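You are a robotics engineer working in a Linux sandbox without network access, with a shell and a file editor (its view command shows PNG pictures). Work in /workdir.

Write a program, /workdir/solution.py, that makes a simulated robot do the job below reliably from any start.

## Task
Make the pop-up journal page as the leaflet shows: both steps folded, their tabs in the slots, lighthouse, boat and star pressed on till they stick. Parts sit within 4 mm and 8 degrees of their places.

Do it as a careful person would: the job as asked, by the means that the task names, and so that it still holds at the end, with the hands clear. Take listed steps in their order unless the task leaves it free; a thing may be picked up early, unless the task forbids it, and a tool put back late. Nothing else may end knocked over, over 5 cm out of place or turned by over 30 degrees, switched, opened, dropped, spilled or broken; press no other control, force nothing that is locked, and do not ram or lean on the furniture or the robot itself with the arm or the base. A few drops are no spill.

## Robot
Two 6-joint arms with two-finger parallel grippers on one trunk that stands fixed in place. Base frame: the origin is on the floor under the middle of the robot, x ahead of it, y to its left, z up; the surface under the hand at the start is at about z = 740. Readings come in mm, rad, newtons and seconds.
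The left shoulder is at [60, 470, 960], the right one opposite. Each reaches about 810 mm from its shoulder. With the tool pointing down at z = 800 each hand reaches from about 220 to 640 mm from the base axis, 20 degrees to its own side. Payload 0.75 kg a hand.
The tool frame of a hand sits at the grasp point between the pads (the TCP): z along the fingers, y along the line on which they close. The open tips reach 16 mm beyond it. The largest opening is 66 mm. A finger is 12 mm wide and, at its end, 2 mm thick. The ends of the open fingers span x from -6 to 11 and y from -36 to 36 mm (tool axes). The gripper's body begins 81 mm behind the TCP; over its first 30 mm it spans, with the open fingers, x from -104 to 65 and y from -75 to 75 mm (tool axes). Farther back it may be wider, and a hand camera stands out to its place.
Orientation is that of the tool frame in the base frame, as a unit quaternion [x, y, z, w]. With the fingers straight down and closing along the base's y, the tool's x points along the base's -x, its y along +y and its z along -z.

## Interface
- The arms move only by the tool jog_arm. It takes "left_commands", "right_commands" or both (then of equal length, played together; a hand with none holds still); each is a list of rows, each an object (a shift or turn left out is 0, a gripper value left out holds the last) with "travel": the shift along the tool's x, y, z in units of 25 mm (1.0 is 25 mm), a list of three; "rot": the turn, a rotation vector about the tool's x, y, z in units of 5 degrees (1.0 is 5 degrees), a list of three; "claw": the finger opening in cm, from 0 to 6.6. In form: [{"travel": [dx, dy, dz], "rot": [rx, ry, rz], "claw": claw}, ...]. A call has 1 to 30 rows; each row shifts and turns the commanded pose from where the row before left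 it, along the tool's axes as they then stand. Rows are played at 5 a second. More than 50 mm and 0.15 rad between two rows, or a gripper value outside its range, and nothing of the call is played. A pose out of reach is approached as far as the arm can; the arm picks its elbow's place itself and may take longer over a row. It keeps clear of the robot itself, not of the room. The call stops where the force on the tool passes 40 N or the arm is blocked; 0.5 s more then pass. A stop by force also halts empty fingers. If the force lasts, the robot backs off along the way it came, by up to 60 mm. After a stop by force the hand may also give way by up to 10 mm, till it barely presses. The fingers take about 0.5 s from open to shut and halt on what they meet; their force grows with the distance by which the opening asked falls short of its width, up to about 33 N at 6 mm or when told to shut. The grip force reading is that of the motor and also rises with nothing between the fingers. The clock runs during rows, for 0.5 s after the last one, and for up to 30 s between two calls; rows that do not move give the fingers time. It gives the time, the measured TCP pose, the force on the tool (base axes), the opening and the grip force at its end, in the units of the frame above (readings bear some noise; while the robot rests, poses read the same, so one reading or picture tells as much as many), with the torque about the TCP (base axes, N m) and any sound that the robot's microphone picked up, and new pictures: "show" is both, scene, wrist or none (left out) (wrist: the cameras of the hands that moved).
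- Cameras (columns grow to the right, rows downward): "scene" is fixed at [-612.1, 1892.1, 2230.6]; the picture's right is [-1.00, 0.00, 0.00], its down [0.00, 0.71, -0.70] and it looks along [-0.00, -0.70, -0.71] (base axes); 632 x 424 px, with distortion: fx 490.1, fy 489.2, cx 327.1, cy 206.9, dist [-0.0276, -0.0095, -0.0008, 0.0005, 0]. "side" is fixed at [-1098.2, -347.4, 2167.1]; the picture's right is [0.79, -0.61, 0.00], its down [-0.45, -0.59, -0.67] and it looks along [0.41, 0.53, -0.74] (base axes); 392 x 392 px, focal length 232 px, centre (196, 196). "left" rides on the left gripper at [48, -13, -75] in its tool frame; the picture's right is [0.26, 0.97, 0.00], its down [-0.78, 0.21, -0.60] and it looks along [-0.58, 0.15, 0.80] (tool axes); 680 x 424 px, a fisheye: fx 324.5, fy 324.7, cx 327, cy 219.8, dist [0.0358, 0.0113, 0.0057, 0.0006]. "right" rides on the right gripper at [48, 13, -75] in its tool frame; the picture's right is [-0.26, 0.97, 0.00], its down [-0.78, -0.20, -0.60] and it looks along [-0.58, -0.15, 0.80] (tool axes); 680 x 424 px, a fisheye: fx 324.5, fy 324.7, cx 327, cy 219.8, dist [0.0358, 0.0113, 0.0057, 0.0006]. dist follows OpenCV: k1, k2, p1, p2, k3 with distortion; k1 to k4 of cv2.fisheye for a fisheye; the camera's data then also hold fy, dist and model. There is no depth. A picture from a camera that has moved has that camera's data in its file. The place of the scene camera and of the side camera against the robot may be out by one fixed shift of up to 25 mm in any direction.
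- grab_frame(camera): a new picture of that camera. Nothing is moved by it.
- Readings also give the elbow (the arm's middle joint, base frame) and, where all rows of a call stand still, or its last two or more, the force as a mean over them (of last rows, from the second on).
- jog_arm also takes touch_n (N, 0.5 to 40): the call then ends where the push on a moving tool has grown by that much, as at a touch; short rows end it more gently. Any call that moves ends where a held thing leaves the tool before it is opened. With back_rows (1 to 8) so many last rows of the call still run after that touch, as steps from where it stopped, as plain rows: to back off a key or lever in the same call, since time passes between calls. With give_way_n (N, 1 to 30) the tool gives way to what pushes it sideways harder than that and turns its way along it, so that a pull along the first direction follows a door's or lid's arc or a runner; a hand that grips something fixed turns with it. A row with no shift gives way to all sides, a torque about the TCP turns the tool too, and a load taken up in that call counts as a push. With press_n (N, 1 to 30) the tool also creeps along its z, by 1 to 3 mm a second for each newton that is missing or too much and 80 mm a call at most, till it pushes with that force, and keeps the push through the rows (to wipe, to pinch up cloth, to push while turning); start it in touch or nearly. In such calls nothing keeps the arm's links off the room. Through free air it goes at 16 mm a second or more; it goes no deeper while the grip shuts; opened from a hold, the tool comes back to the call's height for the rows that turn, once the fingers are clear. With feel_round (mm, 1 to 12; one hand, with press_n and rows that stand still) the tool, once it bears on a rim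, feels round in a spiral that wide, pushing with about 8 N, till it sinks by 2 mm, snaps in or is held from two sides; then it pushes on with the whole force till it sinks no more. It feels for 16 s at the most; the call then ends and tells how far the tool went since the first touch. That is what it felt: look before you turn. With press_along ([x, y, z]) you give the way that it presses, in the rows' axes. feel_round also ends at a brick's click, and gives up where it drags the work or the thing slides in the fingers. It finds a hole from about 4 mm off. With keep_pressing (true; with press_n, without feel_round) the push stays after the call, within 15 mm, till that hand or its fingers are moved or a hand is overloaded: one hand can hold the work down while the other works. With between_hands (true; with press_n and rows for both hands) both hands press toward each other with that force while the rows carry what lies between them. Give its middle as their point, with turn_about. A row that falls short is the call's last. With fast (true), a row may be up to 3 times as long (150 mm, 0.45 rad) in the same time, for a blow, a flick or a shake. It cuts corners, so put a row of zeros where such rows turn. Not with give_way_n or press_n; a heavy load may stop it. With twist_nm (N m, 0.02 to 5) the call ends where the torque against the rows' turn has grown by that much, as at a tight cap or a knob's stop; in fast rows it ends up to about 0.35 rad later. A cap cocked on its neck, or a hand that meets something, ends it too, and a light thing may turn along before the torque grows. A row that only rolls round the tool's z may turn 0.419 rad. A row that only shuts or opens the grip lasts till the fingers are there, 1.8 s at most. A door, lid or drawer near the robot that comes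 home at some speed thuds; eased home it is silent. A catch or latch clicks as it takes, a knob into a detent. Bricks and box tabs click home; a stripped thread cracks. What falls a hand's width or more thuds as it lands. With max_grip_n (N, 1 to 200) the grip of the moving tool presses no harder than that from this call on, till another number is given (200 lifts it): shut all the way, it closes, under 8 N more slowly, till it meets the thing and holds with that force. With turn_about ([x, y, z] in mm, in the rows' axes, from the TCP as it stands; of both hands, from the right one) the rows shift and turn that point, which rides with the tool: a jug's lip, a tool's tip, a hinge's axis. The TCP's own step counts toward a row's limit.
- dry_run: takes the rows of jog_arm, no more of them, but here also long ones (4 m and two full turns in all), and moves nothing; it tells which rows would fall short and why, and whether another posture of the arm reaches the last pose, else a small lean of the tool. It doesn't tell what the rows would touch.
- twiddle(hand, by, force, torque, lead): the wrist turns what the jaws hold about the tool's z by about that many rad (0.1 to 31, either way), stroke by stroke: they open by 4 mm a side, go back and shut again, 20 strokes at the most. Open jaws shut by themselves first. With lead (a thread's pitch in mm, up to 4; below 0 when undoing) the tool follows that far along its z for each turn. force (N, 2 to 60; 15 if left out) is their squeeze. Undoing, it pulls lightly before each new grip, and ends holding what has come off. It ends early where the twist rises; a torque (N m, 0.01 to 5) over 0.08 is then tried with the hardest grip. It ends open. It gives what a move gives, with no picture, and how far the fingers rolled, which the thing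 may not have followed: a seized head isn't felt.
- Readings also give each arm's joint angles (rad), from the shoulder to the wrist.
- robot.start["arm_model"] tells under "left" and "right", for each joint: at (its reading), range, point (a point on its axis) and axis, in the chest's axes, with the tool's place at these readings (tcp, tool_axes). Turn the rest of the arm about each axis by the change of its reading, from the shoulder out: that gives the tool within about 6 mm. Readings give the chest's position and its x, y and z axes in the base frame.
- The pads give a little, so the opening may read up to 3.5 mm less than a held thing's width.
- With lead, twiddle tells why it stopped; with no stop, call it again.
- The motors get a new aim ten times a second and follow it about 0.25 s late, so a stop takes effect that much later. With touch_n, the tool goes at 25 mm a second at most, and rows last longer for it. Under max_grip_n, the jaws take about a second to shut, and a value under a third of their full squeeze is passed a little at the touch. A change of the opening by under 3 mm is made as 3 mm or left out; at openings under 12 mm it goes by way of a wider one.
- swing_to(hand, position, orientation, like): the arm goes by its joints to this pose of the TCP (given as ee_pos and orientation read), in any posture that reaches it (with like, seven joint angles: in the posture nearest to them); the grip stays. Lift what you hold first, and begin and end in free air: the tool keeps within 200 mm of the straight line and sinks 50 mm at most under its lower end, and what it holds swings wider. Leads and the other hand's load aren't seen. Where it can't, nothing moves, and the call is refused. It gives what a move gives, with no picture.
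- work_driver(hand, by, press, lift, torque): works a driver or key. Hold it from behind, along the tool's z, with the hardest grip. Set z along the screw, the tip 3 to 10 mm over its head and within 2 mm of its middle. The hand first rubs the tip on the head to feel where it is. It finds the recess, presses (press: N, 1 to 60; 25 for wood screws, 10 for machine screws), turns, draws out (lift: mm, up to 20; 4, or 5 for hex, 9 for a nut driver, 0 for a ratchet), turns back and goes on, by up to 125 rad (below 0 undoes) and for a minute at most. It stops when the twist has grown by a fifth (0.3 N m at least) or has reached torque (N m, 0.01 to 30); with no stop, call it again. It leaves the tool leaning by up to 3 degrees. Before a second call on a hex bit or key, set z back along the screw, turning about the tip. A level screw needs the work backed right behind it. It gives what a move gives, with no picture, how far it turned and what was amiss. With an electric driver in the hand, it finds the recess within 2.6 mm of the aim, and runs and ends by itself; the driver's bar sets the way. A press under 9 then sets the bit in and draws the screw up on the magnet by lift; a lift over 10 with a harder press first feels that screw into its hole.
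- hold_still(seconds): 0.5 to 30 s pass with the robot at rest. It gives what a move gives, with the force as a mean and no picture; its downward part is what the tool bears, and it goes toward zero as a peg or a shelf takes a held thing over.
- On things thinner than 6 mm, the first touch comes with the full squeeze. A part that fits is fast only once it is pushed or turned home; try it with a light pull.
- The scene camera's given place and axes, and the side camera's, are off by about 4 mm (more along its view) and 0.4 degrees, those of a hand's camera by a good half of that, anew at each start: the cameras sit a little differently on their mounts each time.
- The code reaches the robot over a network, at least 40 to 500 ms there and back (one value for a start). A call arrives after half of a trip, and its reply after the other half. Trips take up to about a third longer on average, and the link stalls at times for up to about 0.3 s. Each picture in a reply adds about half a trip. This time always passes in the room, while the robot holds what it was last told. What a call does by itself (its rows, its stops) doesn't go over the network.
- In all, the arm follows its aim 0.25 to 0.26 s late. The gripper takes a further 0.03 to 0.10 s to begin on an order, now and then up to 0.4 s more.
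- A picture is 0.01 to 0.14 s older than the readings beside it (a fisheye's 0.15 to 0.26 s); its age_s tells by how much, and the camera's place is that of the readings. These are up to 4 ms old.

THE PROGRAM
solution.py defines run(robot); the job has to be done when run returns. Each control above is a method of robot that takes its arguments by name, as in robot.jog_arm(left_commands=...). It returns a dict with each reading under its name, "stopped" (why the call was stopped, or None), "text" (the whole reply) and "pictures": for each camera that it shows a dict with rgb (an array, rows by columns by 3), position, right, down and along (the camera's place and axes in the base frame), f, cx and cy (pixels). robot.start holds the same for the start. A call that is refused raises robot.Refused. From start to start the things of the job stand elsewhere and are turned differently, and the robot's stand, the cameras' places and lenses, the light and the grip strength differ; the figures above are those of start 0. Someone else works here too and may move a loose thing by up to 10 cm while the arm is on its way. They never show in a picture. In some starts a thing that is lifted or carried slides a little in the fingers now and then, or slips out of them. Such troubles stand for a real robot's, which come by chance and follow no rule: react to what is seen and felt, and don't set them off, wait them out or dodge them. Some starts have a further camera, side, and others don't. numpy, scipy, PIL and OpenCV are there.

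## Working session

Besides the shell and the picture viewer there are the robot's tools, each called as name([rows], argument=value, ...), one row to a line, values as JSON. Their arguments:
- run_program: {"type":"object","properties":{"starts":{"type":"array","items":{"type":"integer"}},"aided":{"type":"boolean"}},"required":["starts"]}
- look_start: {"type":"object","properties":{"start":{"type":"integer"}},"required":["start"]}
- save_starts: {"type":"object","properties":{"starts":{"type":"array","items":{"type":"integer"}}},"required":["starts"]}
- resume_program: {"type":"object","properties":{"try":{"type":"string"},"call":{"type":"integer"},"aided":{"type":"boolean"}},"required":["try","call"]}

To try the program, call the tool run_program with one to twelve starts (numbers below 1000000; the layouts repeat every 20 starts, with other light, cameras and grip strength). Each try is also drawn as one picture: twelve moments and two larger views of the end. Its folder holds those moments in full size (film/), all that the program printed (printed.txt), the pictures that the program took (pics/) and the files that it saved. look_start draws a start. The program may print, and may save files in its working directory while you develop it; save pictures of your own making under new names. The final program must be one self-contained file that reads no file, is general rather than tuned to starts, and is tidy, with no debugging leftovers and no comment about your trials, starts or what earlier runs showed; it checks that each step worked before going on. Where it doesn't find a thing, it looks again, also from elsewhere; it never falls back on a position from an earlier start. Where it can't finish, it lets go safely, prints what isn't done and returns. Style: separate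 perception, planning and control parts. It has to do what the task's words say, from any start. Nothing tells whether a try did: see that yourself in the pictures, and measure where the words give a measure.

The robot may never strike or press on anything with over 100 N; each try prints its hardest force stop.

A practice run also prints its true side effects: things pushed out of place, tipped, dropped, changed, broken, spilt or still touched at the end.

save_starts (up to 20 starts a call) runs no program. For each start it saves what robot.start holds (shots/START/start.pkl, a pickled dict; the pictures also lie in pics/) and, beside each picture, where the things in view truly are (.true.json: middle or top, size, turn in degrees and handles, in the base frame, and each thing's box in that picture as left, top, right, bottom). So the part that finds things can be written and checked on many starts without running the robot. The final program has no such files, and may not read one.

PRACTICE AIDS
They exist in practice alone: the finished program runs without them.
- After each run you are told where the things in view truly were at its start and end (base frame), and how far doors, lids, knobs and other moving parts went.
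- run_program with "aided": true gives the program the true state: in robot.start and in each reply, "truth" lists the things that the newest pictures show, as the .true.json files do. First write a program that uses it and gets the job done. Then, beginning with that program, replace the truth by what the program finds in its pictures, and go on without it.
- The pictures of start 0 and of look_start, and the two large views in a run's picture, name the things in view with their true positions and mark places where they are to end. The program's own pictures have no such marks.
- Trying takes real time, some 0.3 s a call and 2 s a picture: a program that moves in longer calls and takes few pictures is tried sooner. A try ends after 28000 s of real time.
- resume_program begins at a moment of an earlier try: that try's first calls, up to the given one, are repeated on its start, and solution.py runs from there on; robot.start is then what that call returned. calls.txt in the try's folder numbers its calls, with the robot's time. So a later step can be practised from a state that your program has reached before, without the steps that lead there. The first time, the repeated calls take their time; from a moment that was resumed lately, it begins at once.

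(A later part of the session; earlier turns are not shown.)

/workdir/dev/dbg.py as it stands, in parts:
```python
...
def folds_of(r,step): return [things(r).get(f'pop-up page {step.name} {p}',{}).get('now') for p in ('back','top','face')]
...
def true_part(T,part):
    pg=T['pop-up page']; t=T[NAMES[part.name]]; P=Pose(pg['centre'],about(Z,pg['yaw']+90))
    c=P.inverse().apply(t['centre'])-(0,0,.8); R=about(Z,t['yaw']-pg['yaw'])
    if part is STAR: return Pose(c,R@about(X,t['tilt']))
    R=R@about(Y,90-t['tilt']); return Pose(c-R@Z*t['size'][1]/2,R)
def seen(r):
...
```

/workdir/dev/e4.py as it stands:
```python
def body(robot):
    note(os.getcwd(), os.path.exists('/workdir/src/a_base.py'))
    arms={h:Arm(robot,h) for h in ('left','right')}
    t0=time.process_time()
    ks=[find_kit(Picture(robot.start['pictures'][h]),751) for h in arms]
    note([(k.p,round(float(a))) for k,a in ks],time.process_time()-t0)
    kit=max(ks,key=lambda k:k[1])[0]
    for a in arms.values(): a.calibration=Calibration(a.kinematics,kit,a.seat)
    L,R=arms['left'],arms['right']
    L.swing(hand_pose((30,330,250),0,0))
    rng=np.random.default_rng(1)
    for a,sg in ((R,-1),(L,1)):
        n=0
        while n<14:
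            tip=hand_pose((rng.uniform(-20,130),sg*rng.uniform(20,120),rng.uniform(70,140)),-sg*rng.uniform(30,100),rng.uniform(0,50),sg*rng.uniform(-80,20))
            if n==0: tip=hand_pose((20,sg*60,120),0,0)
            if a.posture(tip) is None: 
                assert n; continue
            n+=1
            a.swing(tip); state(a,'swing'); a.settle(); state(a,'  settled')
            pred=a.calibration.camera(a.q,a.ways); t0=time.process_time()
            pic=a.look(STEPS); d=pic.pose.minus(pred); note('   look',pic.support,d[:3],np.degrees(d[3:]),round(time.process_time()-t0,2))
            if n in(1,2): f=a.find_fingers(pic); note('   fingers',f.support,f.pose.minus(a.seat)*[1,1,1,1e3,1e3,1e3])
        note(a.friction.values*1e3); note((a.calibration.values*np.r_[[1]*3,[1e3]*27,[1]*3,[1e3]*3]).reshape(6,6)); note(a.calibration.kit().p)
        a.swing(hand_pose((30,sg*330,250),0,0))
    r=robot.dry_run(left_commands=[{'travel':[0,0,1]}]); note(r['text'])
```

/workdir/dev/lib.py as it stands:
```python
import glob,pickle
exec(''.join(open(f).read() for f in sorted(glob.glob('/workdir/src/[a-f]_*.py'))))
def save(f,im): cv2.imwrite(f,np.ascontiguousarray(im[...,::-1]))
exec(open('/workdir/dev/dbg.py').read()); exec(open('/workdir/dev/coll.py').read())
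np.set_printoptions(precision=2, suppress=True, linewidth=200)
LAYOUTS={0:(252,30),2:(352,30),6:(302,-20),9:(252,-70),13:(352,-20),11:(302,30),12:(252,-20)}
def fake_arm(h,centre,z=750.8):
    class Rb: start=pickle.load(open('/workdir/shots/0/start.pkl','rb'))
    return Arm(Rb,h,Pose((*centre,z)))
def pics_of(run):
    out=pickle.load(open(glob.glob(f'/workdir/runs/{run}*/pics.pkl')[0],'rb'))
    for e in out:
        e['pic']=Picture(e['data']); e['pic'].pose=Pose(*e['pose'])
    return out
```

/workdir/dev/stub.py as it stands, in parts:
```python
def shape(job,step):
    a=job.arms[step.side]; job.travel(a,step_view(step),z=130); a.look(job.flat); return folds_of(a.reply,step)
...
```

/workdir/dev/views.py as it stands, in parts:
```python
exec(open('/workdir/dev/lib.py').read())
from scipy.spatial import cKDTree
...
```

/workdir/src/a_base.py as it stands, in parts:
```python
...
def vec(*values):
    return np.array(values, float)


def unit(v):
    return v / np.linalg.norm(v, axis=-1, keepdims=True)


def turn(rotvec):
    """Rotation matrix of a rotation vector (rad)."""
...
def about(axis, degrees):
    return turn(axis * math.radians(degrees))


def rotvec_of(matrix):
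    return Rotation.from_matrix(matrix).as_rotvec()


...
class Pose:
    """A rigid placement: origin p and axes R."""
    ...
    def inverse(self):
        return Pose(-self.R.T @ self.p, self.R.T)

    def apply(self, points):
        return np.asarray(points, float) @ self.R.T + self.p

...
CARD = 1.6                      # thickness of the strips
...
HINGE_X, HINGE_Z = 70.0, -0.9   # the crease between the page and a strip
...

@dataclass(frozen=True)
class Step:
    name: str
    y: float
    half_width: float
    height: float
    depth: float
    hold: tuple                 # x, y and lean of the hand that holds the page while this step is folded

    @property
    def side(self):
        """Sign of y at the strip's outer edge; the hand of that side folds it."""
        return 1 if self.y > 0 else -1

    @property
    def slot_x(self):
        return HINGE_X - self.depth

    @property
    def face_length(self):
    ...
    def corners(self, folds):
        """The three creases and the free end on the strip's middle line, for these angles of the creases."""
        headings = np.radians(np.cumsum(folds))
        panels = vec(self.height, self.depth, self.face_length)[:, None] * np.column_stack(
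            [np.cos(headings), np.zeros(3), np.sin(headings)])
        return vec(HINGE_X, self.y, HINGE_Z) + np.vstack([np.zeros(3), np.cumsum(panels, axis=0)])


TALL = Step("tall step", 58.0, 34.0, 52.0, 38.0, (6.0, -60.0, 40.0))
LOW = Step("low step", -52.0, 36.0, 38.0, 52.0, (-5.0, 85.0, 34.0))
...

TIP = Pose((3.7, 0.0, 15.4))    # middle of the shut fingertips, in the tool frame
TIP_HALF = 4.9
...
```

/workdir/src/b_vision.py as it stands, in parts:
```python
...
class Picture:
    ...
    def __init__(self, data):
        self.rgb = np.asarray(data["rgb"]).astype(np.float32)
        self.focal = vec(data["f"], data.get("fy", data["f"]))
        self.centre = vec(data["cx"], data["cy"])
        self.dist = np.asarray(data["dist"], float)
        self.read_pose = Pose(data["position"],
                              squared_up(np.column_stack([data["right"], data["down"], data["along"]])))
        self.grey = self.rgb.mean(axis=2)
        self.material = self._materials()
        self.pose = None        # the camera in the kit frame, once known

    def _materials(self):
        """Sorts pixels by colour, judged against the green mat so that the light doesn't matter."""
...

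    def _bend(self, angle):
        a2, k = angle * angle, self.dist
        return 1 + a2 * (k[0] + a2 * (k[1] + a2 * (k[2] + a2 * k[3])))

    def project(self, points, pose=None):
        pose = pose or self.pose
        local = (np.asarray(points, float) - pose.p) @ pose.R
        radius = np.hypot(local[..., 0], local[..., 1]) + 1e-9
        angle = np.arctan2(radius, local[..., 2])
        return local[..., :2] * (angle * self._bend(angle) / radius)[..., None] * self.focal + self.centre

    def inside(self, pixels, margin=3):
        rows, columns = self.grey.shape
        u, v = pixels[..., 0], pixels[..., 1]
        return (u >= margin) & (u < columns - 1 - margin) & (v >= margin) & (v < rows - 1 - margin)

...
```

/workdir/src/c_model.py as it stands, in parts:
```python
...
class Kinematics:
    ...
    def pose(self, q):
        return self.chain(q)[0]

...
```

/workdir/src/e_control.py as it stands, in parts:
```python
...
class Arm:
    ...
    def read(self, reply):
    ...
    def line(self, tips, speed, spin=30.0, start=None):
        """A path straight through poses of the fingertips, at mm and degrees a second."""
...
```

View /workdir/pics/a.png

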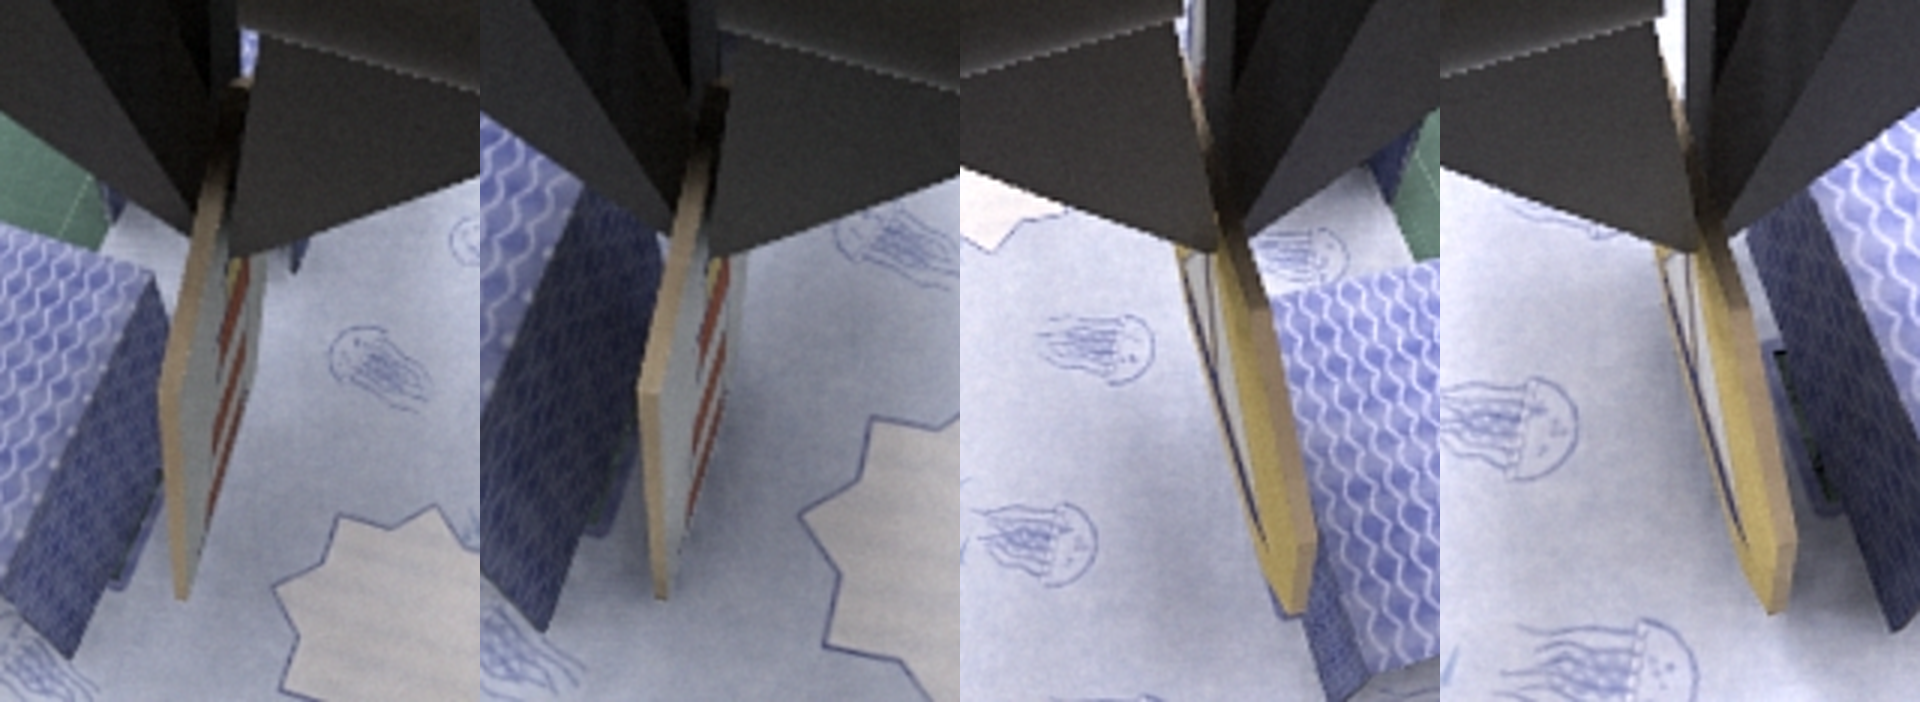

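```bash
cd /workdir && python3 - <<'E'
p='src/a_base.py'; s=open(p).read()
a=s.index('@dataclass(frozen=True)\nclass Part'); b=s.index('TIP = Pose')
s=s[:a]+'''@dataclass(frozen=True)
class Part:
    """A gummed part.  A cutout's origin is the middle of its foot, the star's is its centre."""
    name: str
    home: tuple                 # where it waits on the board
    place: tuple                # where it belongs on the page
    step: Step = None
    profile: tuple = ()         # y and z of a cutout's corners on one side, from its foot up
    grip_z: float = 0.0         # how high above its foot a cutout is taken


LIGHTHOUSE = Part("lighthouse", (50.0, 220.0, -2.0), (TALL.slot_x - CARD, TALL.y, 0.0), TALL,
                  ((21, 0), (21, 76), (0, 94)), 72.0)
BOAT = Part("boat", (48.0, -220.0, -2.0), (LOW.slot_x - CARD, LOW.y, 0.0), LOW,
            ((14.1, 0), (34, 19.9), (34, 48.1), (14.1, 68)), 57.0)
STAR = Part("star", (148.0, 220.0, 28.3), (-30.0, 62.0, 0.6))
STAR_POINT = 29.0               # from the star's centre to its points

'''+s[b:]
s=s.replace('''        """The three creases and the free end on the strip's middle line, for these angles of the creases."""
        headings = np.radians(np.cumsum(folds))
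        panels = vec(self.height, self.depth, self.face_length)[:, None] * np.column_stack(
            [np.cos(headings), np.zeros(3), np.sin(headings)])
        return vec(HINGE_X, self.y, HINGE_Z) + np.vstack([np.zeros(3), np.cumsum(panels, axis=0)])
''','''        """The three creases and the free end on the strip's middle line, for these angles of the creases."""
        headings = np.radians(np.cumsum(folds, axis=-1))
        panels = vec(self.height, self.depth, self.face_length)[:, None] * np.stack(
            [np.cos(headings), 0 * headings, np.sin(headings)], axis=-1)
        return vec(HINGE_X, self.y, HINGE_Z) + np.insert(np.cumsum(panels, axis=-2), 0, 0, axis=-2)
''')
open(p,'w').write(s)
E
cat > src/b_vision2.py <<'E'


# ---- outlines of the parts and the steps

def pieces(corners, length=9.0):
    """A chain of corners, cut into short lines."""
    corners, lines = np.asarray(corners, float), []
    for a, b in zip(corners[:-1], corners[1:]):
        cuts = np.linspace(a, b, math.ceil(np.linalg.norm(b - a) / length) + 1)
        lines += zip(cuts[:-1], cuts[1:])
    return lines


def contrasts(picture, lines, blur):
    """How much the colour differs across each line, and each line's length in the picture."""
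    ends = picture.project(lines).astype(np.float32)
    along = ends[..., 1, :] - ends[..., 0, :]
    length = np.linalg.norm(along, axis=-1)
    across = along[..., ::-1] * np.float32([blur, -blur]) / (length[..., None] + 1e-3)
    points = ends[..., :1, :] + along[..., None, :] * np.linspace(0.1, 0.9, 5, dtype=np.float32)[:, None]
    one, other = (cv2.remap(picture.tones(blur), (points + side * across[..., None, :]).reshape(len(lines), -1, 2), None,
                            cv2.INTER_LINEAR, borderMode=cv2.BORDER_REPLICATE) for side in (1, -1))
    contrast = np.linalg.norm((one - other).reshape(*length.shape, 5, 3).mean(axis=2), axis=-1)
    return contrast * picture.inside(ends).all(axis=-1), length


def trace(picture, outline, start, spread, coarsest):
    """Searches about start for the values at which outline(values) best lies on colour edges.

    A population of guesses is bred while the picture, blurred by coarsest px at first, gets sharper.
    Returns the best values and the share of the outline that is on an edge then.
    """
    random, start, spread = np.random.default_rng(0), vec(*start), vec(*spread)
    weights = contrasts(picture, outline(start[None]), 1.0)[1][0] + 2
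    weights /= weights.sum()
    guesses = random.normal(size=(3000, len(start)))
    for blur, scatter in zip(np.repeat(np.geomspace(coarsest, 1.0, 5), 5), np.geomspace(0.3, 0.01, 25)):
        contrast = contrasts(picture, outline(start + guesses * spread), blur)[0]
        order = np.argsort(0.01 * (guesses ** 2).sum(axis=1) - np.log1p(contrast / 0.1) @ weights)
        best = guesses[order[:40]]
        a, b, c = best[random.integers(len(best), size=(3, 360))]
        guesses = np.vstack([best, a + 0.6 * (b - c) + scatter * random.normal(size=a.shape)])
    return start + best[0] * spread, float((contrast[order[0]] > 0.12) @ weights)


def trace_part(picture, lines, guess, spread, coarsest=4.0, pivot=(0, 0, 0)):
    """The pose of a stiff thing with these lines, and how surely it is seen.

    The guess is good to about spread: mm along and degrees about its own axes, at the pivot.
    """
    lines, guess = np.array(lines) - pivot, guess @ Pose(pivot)

    def outline(values):
        turns = Rotation.from_rotvec(values[:, 3:], degrees=True).as_matrix()
        return guess.apply((lines.reshape(-1, 3) @ turns.transpose(0, 2, 1) + values[:, None, :3])).reshape(-1, *lines.shape)

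    values, share = trace(picture, outline, np.zeros(6), spread, coarsest)
    return guess @ Pose(values[:3], turn(np.radians(values[3:]))) @ Pose(-vec(*pivot)), share


def cutout_lines(part, eye, lowest=-1.0):
    """The edges of a cutout that are seen from a point in its frame, down to a height."""
    ring = [vec(0, y, z) for y, z in part.profile] + [vec(0, -y, z) for y, z in part.profile[::-1] if y]
    front, lines = np.sign(eye[0]) * CARD / 2 * X, []
    rim_seen = [(eye - a) @ np.cross(b - a, X) > 0.25 * np.linalg.norm(eye - a) * np.linalg.norm(b - a)
                for a, b in zip(ring, ring[1:] + ring[:1])]
    for k, (a, b) in enumerate(zip(ring, ring[1:] + ring[:1])):
        lines += pieces([a + front, b + front])
        if rim_seen[k]:
            lines += pieces([a - front, b - front])
    return [line for line in lines if min(line[0][2], line[1][2]) > lowest]


def star_lines(up_to=math.inf):
    """The edges of the star's two squares, as far as they lie right of a line across it."""
    def at(degrees, radius, z):
        return about(Z, degrees) @ vec(radius, 0, z)

    notch = STAR_POINT * math.cos(math.radians(45)) / math.cos(math.radians(22.5))
    lines = pieces([at(degrees, STAR_POINT, 0.6) for degrees in range(45, 406, 90)])
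    for degrees in range(0, 360, 90):
        lines += pieces([at(degrees - 22.5, notch, 0), at(degrees, STAR_POINT, 0), at(degrees + 22.5, notch, 0)], 13)
    return [line for line in lines if max(line[0][1], line[1][1]) < up_to]


def trace_step(picture, step, start, spread):
    """The angles of a strip's three creases, and how surely they are seen."""
    cuts = np.linspace(0, 1, 5)[:, None]
    across = np.linspace(-1, 1, 6)[:, None] * step.half_width * Y

    def outline(folds):
        corners = step.corners(folds)
        panels = corners[:, :-1, None] + cuts * np.diff(corners, axis=1)[:, :, None]
        chains = [panels + across[0], panels + across[-1], corners[:, 1:, None] + across]
        return np.concatenate([np.stack([chain[:, :, :-1], chain[:, :, 1:]], axis=3).reshape(len(folds), -1, 2, 3)
                               for chain in chains], axis=1)

    return trace(picture, outline, start, spread, 5.0)
E
python3 - <<'E'
p='/workdir/src/b_vision.py'; s=open(p).read()
s=s.replace('''        self.pose = None        # the camera in the kit frame, once known
''','''        self.pose = None        # the camera in the kit frame, once known
        self._tones = {}
''')
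s=s.replace('''    def _bend(self''','''    def tones(self, blur):
        """Lightness, warmth and greenness, on scales that the light's strength doesn't change."""
        if blur not in self._tones:
            mix = np.float32([[0.17, 0.17, 0.17], [1.0, 0.0, -1.0], [-0.75, 1.5, -0.75]])
            self._tones[blur] = cv2.GaussianBlur(np.log(self.rgb + 25) @ mix.T, (0, 0), 0.8 * blur)
        return self._tones[blur]

    def _bend(self''')
open(p,'w').write(s)
E
cat >> dev/lib.py <<'E'
def draw(pic,lines,colour=(255,0,0),size=220,scale=2,base=None,centre=None):
    px=pic.project(np.array(lines)); c=(px.reshape(-1,2).mean(0) if centre is None else centre).round().astype(int)
    im=cv2.resize(cv2.getRectSubPix(pic.rgb.astype(np.uint8),(size+1,size+1),(float(c[0]),float(c[1]))),None,fx=scale,fy=scale,interpolation=cv2.INTER_CUBIC) if base is None else base
    for l in px:
        a,b=(((l-c+size/2+.5)*scale-.5)*16).astype(int); cv2.line(im,tuple(map(int,a)),tuple(map(int,b)),colour,1,cv2.LINE_AA,4)
    return im
def sheet(ims,cols,labels=None,f='/workdir/pics/a.png'):
    ims=[np.ascontiguousarray(i[::-1,::-1]) for i in ims]
    for i,l in zip(ims,labels or []): cv2.putText(i,str(l),(3,14),0,0.5,(255,255,0),1,cv2.LINE_AA)
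    ims+=[0*ims[0]]*(-len(ims)%cols); save(f,np.vstack([np.hstack(ims[k:k+cols]) for k in range(0,len(ims),cols)]))
def T_of(e): return {t['name']:t for t in e['truth'] or []}
def diff(a,b):
    d=b.inverse()@a; return np.concatenate([a.p-b.p,np.degrees(rotvec_of(a.R@b.R.T))]).round(1)
E
cat > /tmp/t.py <<'E'
exec(open('/workdir/dev/lib.py').read())
np.set_printoptions(precision=1)
P={r:{e['n']:e for e in pics_of(r)} for r in('044','049','050','051')}
ims=[];lab=[]
for r,n,part,kind in(('044',199,LIGHTHOUSE,'home'),('044',238,BOAT,'home'),('044',278,STAR,'home'),('044',211,LIGHTHOUSE,'held'),('044',216,LIGHTHOUSE,'held'),('044',250,BOAT,'held'),('044',255,BOAT,'held'),('051',222,LIGHTHOUSE,'on'),('051',296,BOAT,'on'),('049',307,STAR,'air'),('049',317,STAR,'laid'),('049',330,STAR,'flat')):
    e=P[r][n]; pic=e['pic']; t=true_part(T_of(e),part)
    g=t@Pose((0.5,3,2) if kind=='held' else (3,-4,0),about(X,3) if kind=='held' else about(Z,3))
    eye=g.inverse().apply(pic.pose.p)
    lines=star_lines(11 if kind=='laid' else 99) if part is STAR else cutout_lines(part,eye,10 if kind=='home' else -1)
    sp={'home':(6,6,1.5,1,5,5) if part is not STAR else (6,6,1.5,1,1,6),'held':(1,4,4,4,1.5,1.5),'on':(4,4,.5,2,5,4),'air':(5,5,4,4,2,4),'laid':(4,4,3,5,1,4),'flat':(4,4,.3,.5,.5,5)}[kind]
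    t0=time.time(); f,sh=trace_part(pic,lines,g,sp,2.5 if kind=='held' else 4,(0,0,part.grip_z if kind=='held' else 0))
    print(r,n,part.name,kind,diff(f,t),round(sh,2),round(time.time()-t0,2))
    ims.append(draw(pic,f.apply(np.array(lines)))); lab.append(n)
sheet(ims,4,lab)
E
python3 /tmp/t.py
```

```text
044 199 lighthouse home [14.6 -4.1 -0.2 -0.8  3.9 -3.3] 0.71 0.25
044 238 boat home [-12.2  -0.5   0.7  -0.2   1.4  -0.5] 0.96 0.26
044 278 star home [-7.3 -1.6  1.   0.1 -0.6  0.3] 0.91 0.23
044 211 lighthouse held [-0.5 -0.1  0.8 -0.   0.1  0.5] 0.55 0.32
044 216 lighthouse held [-1.1 -0.3  2.  -0.6  0.2 -0.6] 0.49 0.31
044 250 boat held [-0.1 -0.5 -0.6  3.8  0.5 -0.2] 0.57 0.29
044 255 boat held [ 3.3  2.1 -0.4  4.5 -1.  -2.2] 0.55 0.31
051 222 lighthouse on [ 3.6  0.3 -0.3  0.3 -2.   2.7] 0.9 0.29
051 296 boat on [ 6.4 -0.9 -1.1 -0.5 -3.9 -0.4] 0.87 0.32
049 307 star air [-0.5 -0.9  0.4 -0.3  0.  -0. ] 0.78 0.22
049 317 star laid [-1.7  1.  -4.8 -2.5  0.1  0.9] 0.72 0.15
049 330 star flat [ 1.3  0.  -0.  -0.1  0.2 -0.2] 0.75 0.23
```

View /workdir/pics/a.png

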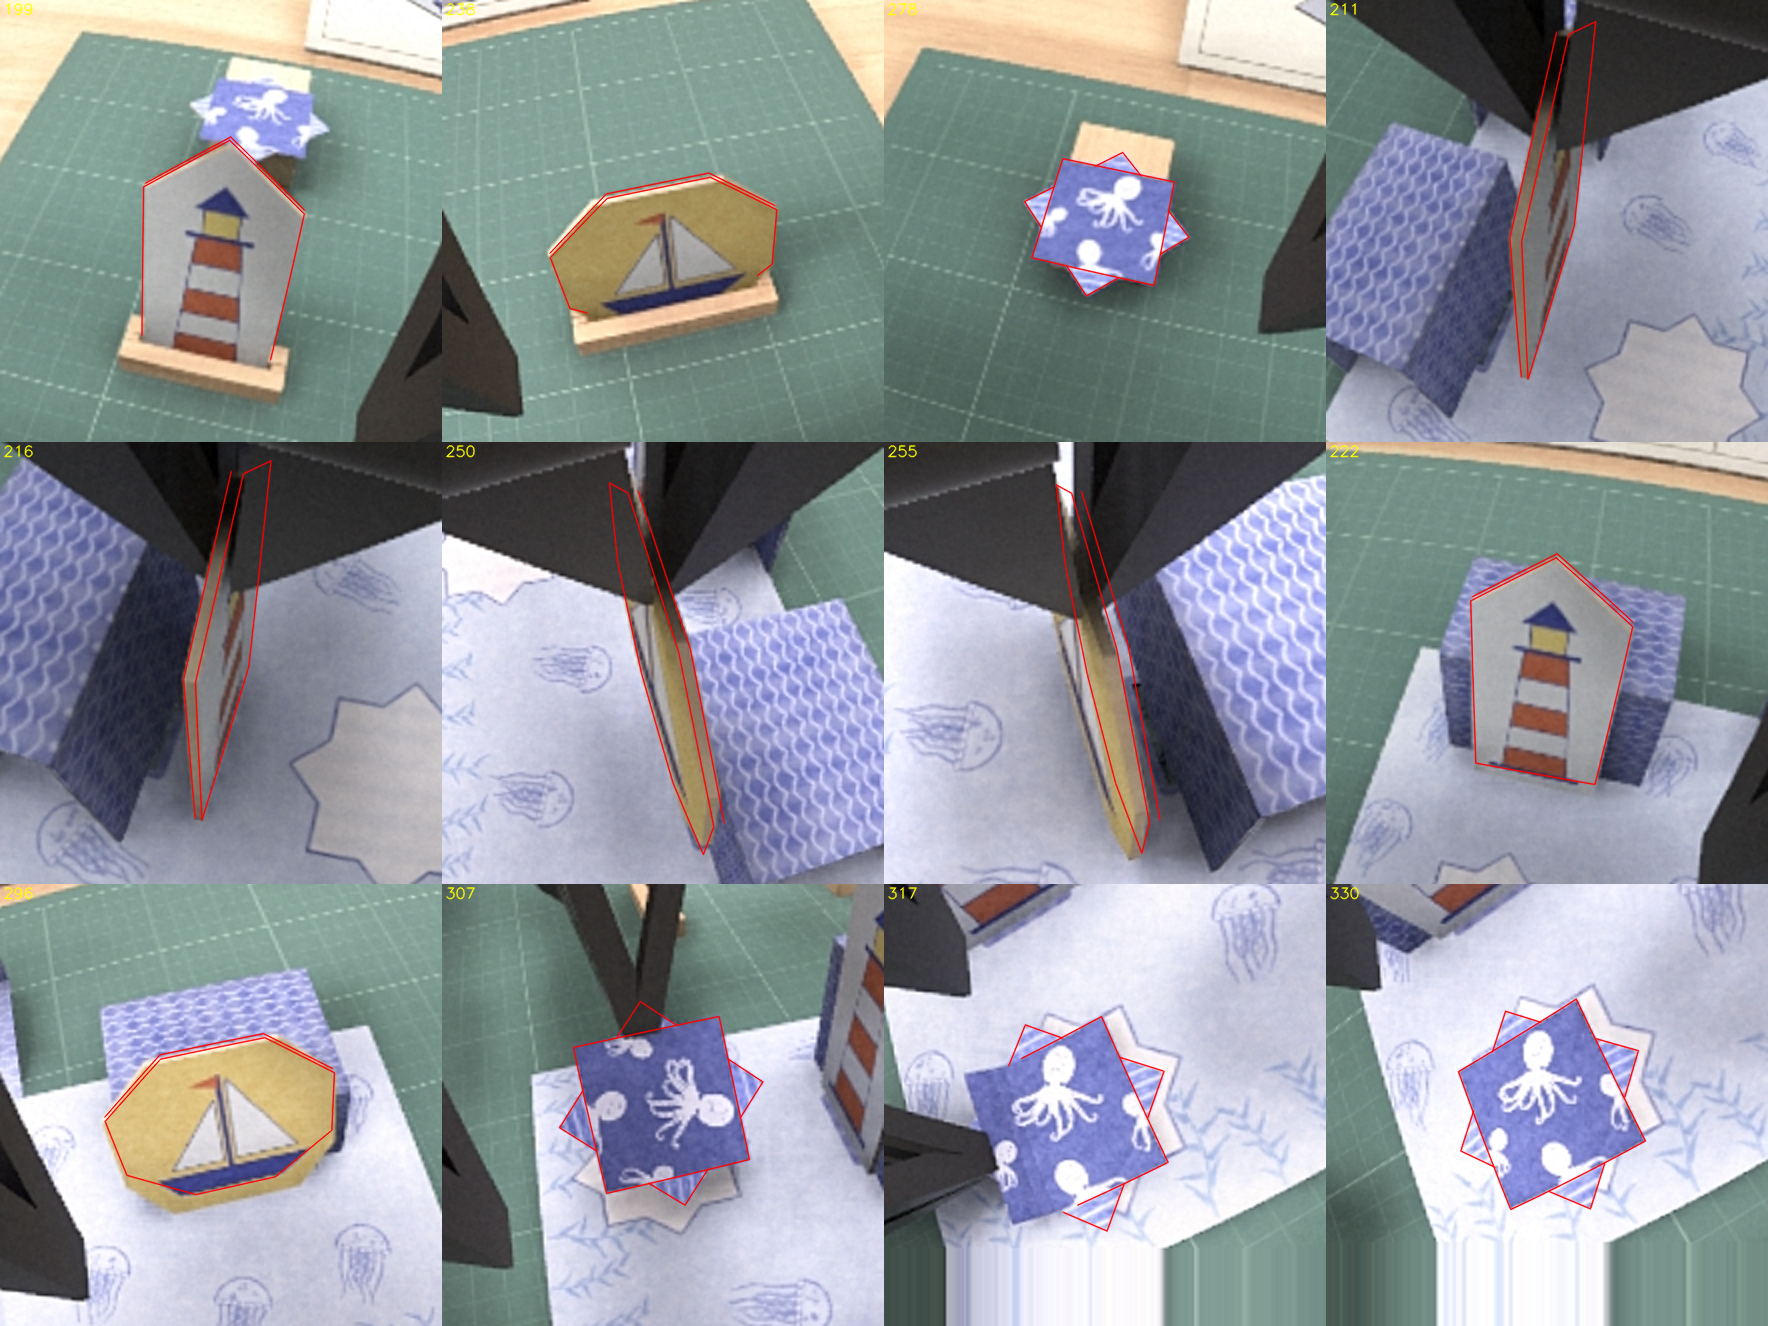

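```bash
cd /workdir && cat > src/b_vision2.py <<'E'


# ---- outlines of the parts and the steps

WARMER, BLUER = vec(0, 1, -0.5), vec(-0.4, -1, -0.3)    # how a cutout and the star differ in tone from what is round them


def pieces(corners, length=9.0):
    """A chain of corners, cut into short lines."""
    corners, lines = np.asarray(corners, float), []
    for a, b in zip(corners[:-1], corners[1:]):
        cuts = np.linspace(a, b, math.ceil(np.linalg.norm(b - a) / length) + 1)
        lines += zip(cuts[:-1], cuts[1:])
    return lines


def contrasts(picture, lines, blur, tint):
    """How much more of the tint there is left of each line than right of it; with no tint, how much the sides differ."""
    ends = picture.project(lines).astype(np.float32)
    along = ends[..., 1, :] - ends[..., 0, :]
    across = unit(along + 1e-4)[..., None, ::-1] * np.float32([blur, -blur])
    points = ends[..., :1, :] + along[..., None, :] * np.linspace(0.1, 0.9, 5, dtype=np.float32)[:, None]
    left, right = (cv2.remap(picture.tones(blur), (points + side * across).reshape(len(lines), -1, 2), None,
                             cv2.INTER_LINEAR, borderMode=cv2.BORDER_REPLICATE) for side in (1, -1))
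    difference = (left - right).reshape(*lines.shape[:2], 5, 3).mean(axis=2)
    return (np.linalg.norm(difference, axis=-1) if tint is None else difference @ tint) * picture.inside(ends).all(axis=-1)


def trace(picture, outline, start, spread, coarsest, tint=None):
    """Searches about start for the values at which outline(values) best lies on colour edges.

    A population of guesses is bred while the picture, blurred by coarsest px at first, gets sharper.
    Returns the best values and the share of the outline that is on an edge then.
    """
    random, start, spread = np.random.default_rng(0), vec(*start), vec(*spread)
    weights = np.linalg.norm(np.diff(picture.project(outline(start[None])[0]), axis=1)[:, 0], axis=1) + 8
    weights /= weights.sum()
    guesses = random.normal(size=(3000, len(start)))
    for blur, scatter in zip(np.repeat(np.geomspace(coarsest, 1.2, 5), 6), np.geomspace(0.3, 0.01, 30)):
        contrast = contrasts(picture, outline(start + guesses * spread), blur, tint)
        order = np.argsort(0.01 * (guesses ** 2).sum(axis=1) - np.arcsinh(contrast / 0.1) @ weights)
        best = guesses[order[:40]]
        a, b, c = best[random.integers(len(best), size=(3, 360))]
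        guesses = np.vstack([best, a + 0.6 * (b - c) + scatter * random.normal(size=a.shape)])
    return start + best[0] * spread, float((contrast[order[0]] > 0.07) @ weights)


def trace_part(picture, lines, tint, guess, spread, coarsest=4.0, pivot=(0, 0, 0)):
    """The pose of a stiff thing with these lines, and how surely it is seen.

    The guess is good to about spread: mm along and degrees about its own axes, at the pivot.
    """
    lines, guess = np.array(lines) - pivot, guess @ Pose(pivot)

    def outline(values):
        turns = Rotation.from_rotvec(values[:, 3:], degrees=True).as_matrix()
        return guess.apply((lines.reshape(-1, 3) @ turns.transpose(0, 2, 1) + values[:, None, :3])).reshape(-1, *lines.shape)

    values, share = trace(picture, outline, np.zeros(6), spread, coarsest, tint)
    return guess @ Pose(values[:3], turn(np.radians(values[3:]))) @ Pose(-vec(*pivot)), share


def cutout_lines(part, eye, with_rim=False):
    """A cutout's silhouette from a point in front of it, in its frame; with_rim, also the front edge of its rim."""
    ring = [vec(0, -y, z) for y, z in part.profile] + [vec(0, y, z) for y, z in part.profile[::-1] if y]
    sides = list(zip(ring, ring[1:] + ring[:1]))
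    depths = [X * CARD / 2 * np.sign((eye - a) @ np.cross(X, b - a)) for a, b in sides]
    lines = []
    for (a, b), depth, before in zip(sides, depths, depths[-1:] + depths):
        lines += pieces([a + before, a + depth, b + depth])
        if with_rim and depth[0] > 0:
            lines += pieces([b - depth, a - depth])
    return lines


def star_lines(up_to=math.inf):
    """The edges of the star's two squares, as far as they lie right of a line across it."""
    def at(degrees, radius, z):
        return about(Z, degrees) @ vec(radius, 0, z)

    notch = STAR_POINT * math.cos(math.radians(45)) / math.cos(math.radians(22.5))
    lines = pieces([at(degrees, STAR_POINT, 0.6) for degrees in range(45, 406, 90)])
    for degrees in range(0, 360, 90):
        lines += pieces([at(degrees - 22.5, notch, 0), at(degrees, STAR_POINT, 0), at(degrees + 22.5, notch, 0)], 13)
    return [line for line in lines if max(line[0][1], line[1][1]) < up_to]


def see_cutout(picture, part, guess, spread, hidden=-1.0):
    """A cutout from in front, but for so much of its foot."""
    lines = cutout_lines(part, guess.inverse().apply(picture.pose.p))
    return trace_part(picture, [(a, b) for a, b in lines if min(a[2], b[2]) > hidden], WARMER, guess, spread)


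def see_held_cutout(picture, part, guess):
    """A cutout in the fingers, by what shows of it, nearly edge on, under their tips."""
    eye, tip = guess.inverse().apply(picture.pose.p), vec(0, part.step.side * (TIP_HALF + 3), part.grip_z)
    under = part.step.side * np.cross(X, tip - eye)
    lines = [(a, b) for a, b in cutout_lines(part, eye, with_rim=part is LIGHTHOUSE) if min((a - eye) @ under, (b - eye) @ under) > 0]
    return trace_part(picture, lines, WARMER, guess, (1, 4, 3, 3, 1.5, 1.5), 2.5, (0, 0, part.grip_z))


def see_star(picture, guess, spread, up_to=math.inf):
    return trace_part(picture, star_lines(up_to), BLUER, guess, spread)


def see_step(picture, step, start, spread):
    """The angles of a strip's three creases, and how surely they are seen."""
    cuts = np.linspace(0, 1, 5)[:, None]
    across = np.linspace(-1, 1, 6)[:, None] * step.half_width * Y

    def outline(folds):
        corners = step.corners(folds)
        panels = corners[:, :-1, None] + cuts * np.diff(corners, axis=1)[:, :, None]
        chains = [panels + across[0], panels + across[-1], corners[:, 1:, None] + across]
        return np.concatenate([np.stack([chain[:, :, :-1], chain[:, :, 1:]], axis=3).reshape(len(folds), -1, 2, 3)
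                               for chain in chains], axis=1)

    return trace(picture, outline, start, spread, 5.0)
E
cat >> dev/lib.py <<'E'
LAST={}
_tr=trace
def trace(picture,outline,*a,**k):
    v,s=_tr(picture,outline,*a,**k); LAST['lines']=outline(v[None])[0]; return v,s
E
cat > /tmp/t.py <<'E'
exec(open('/workdir/dev/lib.py').read())
np.set_printoptions(precision=1)
P={r:{e['n']:e for e in pics_of(r)} for r in('044','049','050','051')}
ims=[];lab=[]
for r,n,part,kind in(('044',199,LIGHTHOUSE,'home'),('044',238,BOAT,'home'),('044',278,STAR,'home'),('044',211,LIGHTHOUSE,'held'),('044',216,LIGHTHOUSE,'held'),('044',250,BOAT,'held'),('044',255,BOAT,'held'),('051',222,LIGHTHOUSE,'on'),('051',296,BOAT,'on'),('049',307,STAR,'air'),('049',317,STAR,'laid'),('049',330,STAR,'flat')):
    e=P[r][n]; pic=e['pic']; t=true_part(T_of(e),part)
    g=t@Pose((0.5,3,2) if kind=='held' else (3,-4,0),about(X,3) if kind=='held' else about(Z,3))
    sp={'home':(6,6,1.5,1,5,5) if part is not STAR else (6,6,1.5,1,1,6),'held':(1,4,4,4,1.5,1.5),'on':(4,4,.5,2,5,4),'air':(5,5,4,4,2,4),'laid':(4,4,3,5,1,4),'flat':(4,4,.3,.5,.5,5)}[kind]
    t0=time.time()
    f,sh=see_star(pic,g,sp,11 if kind=='laid' else 22 if kind=='air' else 99) if part is STAR else see_held_cutout(pic,part,g) if kind=='held' else see_cutout(pic,part,g,sp,10 if kind=='home' else -1)
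    print(r,n,part.name,kind,diff(f,t),round(sh,2),round(time.time()-t0,2))
    ims.append(draw(pic,LAST['lines'],size=200)); lab.append(n)
for r,n in(('044',156),('044',178))+tuple((r,e['n']) for r in('038','039') for e in pics_of(r) if 'shape' in e['where']):
    e={e['n']:e for e in pics_of(r)}[n]; st=TALL if e['hand']=='left' else LOW
    f,sh=see_step(e['pic'],st,(70,70,60),(25,25,25)); print(r,n,f,folds_of(e,st),round(sh,2)); ims.append(draw(e['pic'],LAST['lines'],size=200)); lab.append(n)
sheet(ims,4,lab)
E
python3 /tmp/t.py
```

```text
044 199 lighthouse home [20.5 -3.9  0.9 -0.2 -1.7 -2.2] 0.83 0.27
044 238 boat home [-11.9  -0.4   1.4  -0.1   0.   -0.2] 1.0 0.23
044 278 star home [-4.7  0.1 -1.6 -0.7  0.2 -2.7] 0.63 0.25
044 211 lighthouse held [-0.5 -0.1  0.8  0.   0.2  1. ] 0.86 0.25
044 216 lighthouse held [-1.1 -0.2  1.6 -0.3  0.5 -0.2] 0.91 0.24
044 250 boat held [-0.6 -0.3  0.1  1.4  1.1 -0. ] 1.0 0.17
044 255 boat held [-1.9 -0.6  0.6  0.5  1.6 -0.2] 1.0 0.16
051 222 lighthouse on [ 4.3  0.5 -0.4  0.4 -3.   1.9] 0.86 0.28
051 296 boat on [-0.4 -0.8  0.5 -0.7  1.7 -0.2] 0.91 0.3
049 307 star air [-0.5 -1.1  0.7 -0.8  0.3  0.3] 0.86 0.24
049 317 star laid [-0.7  1.6 -6.5  2.9  0.1  0.9] 0.71 0.17
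049 330 star flat [ 1.3 -0.  -0.   0.   0.1 -0.3] 0.86 0.25
044 156 [83.5 20.6 39.9] [84.4, 59.8, 25.4] 0.57
044 178 [86.2 92.3 86.2] [85.8, 93.6, 86.9] 0.75
```

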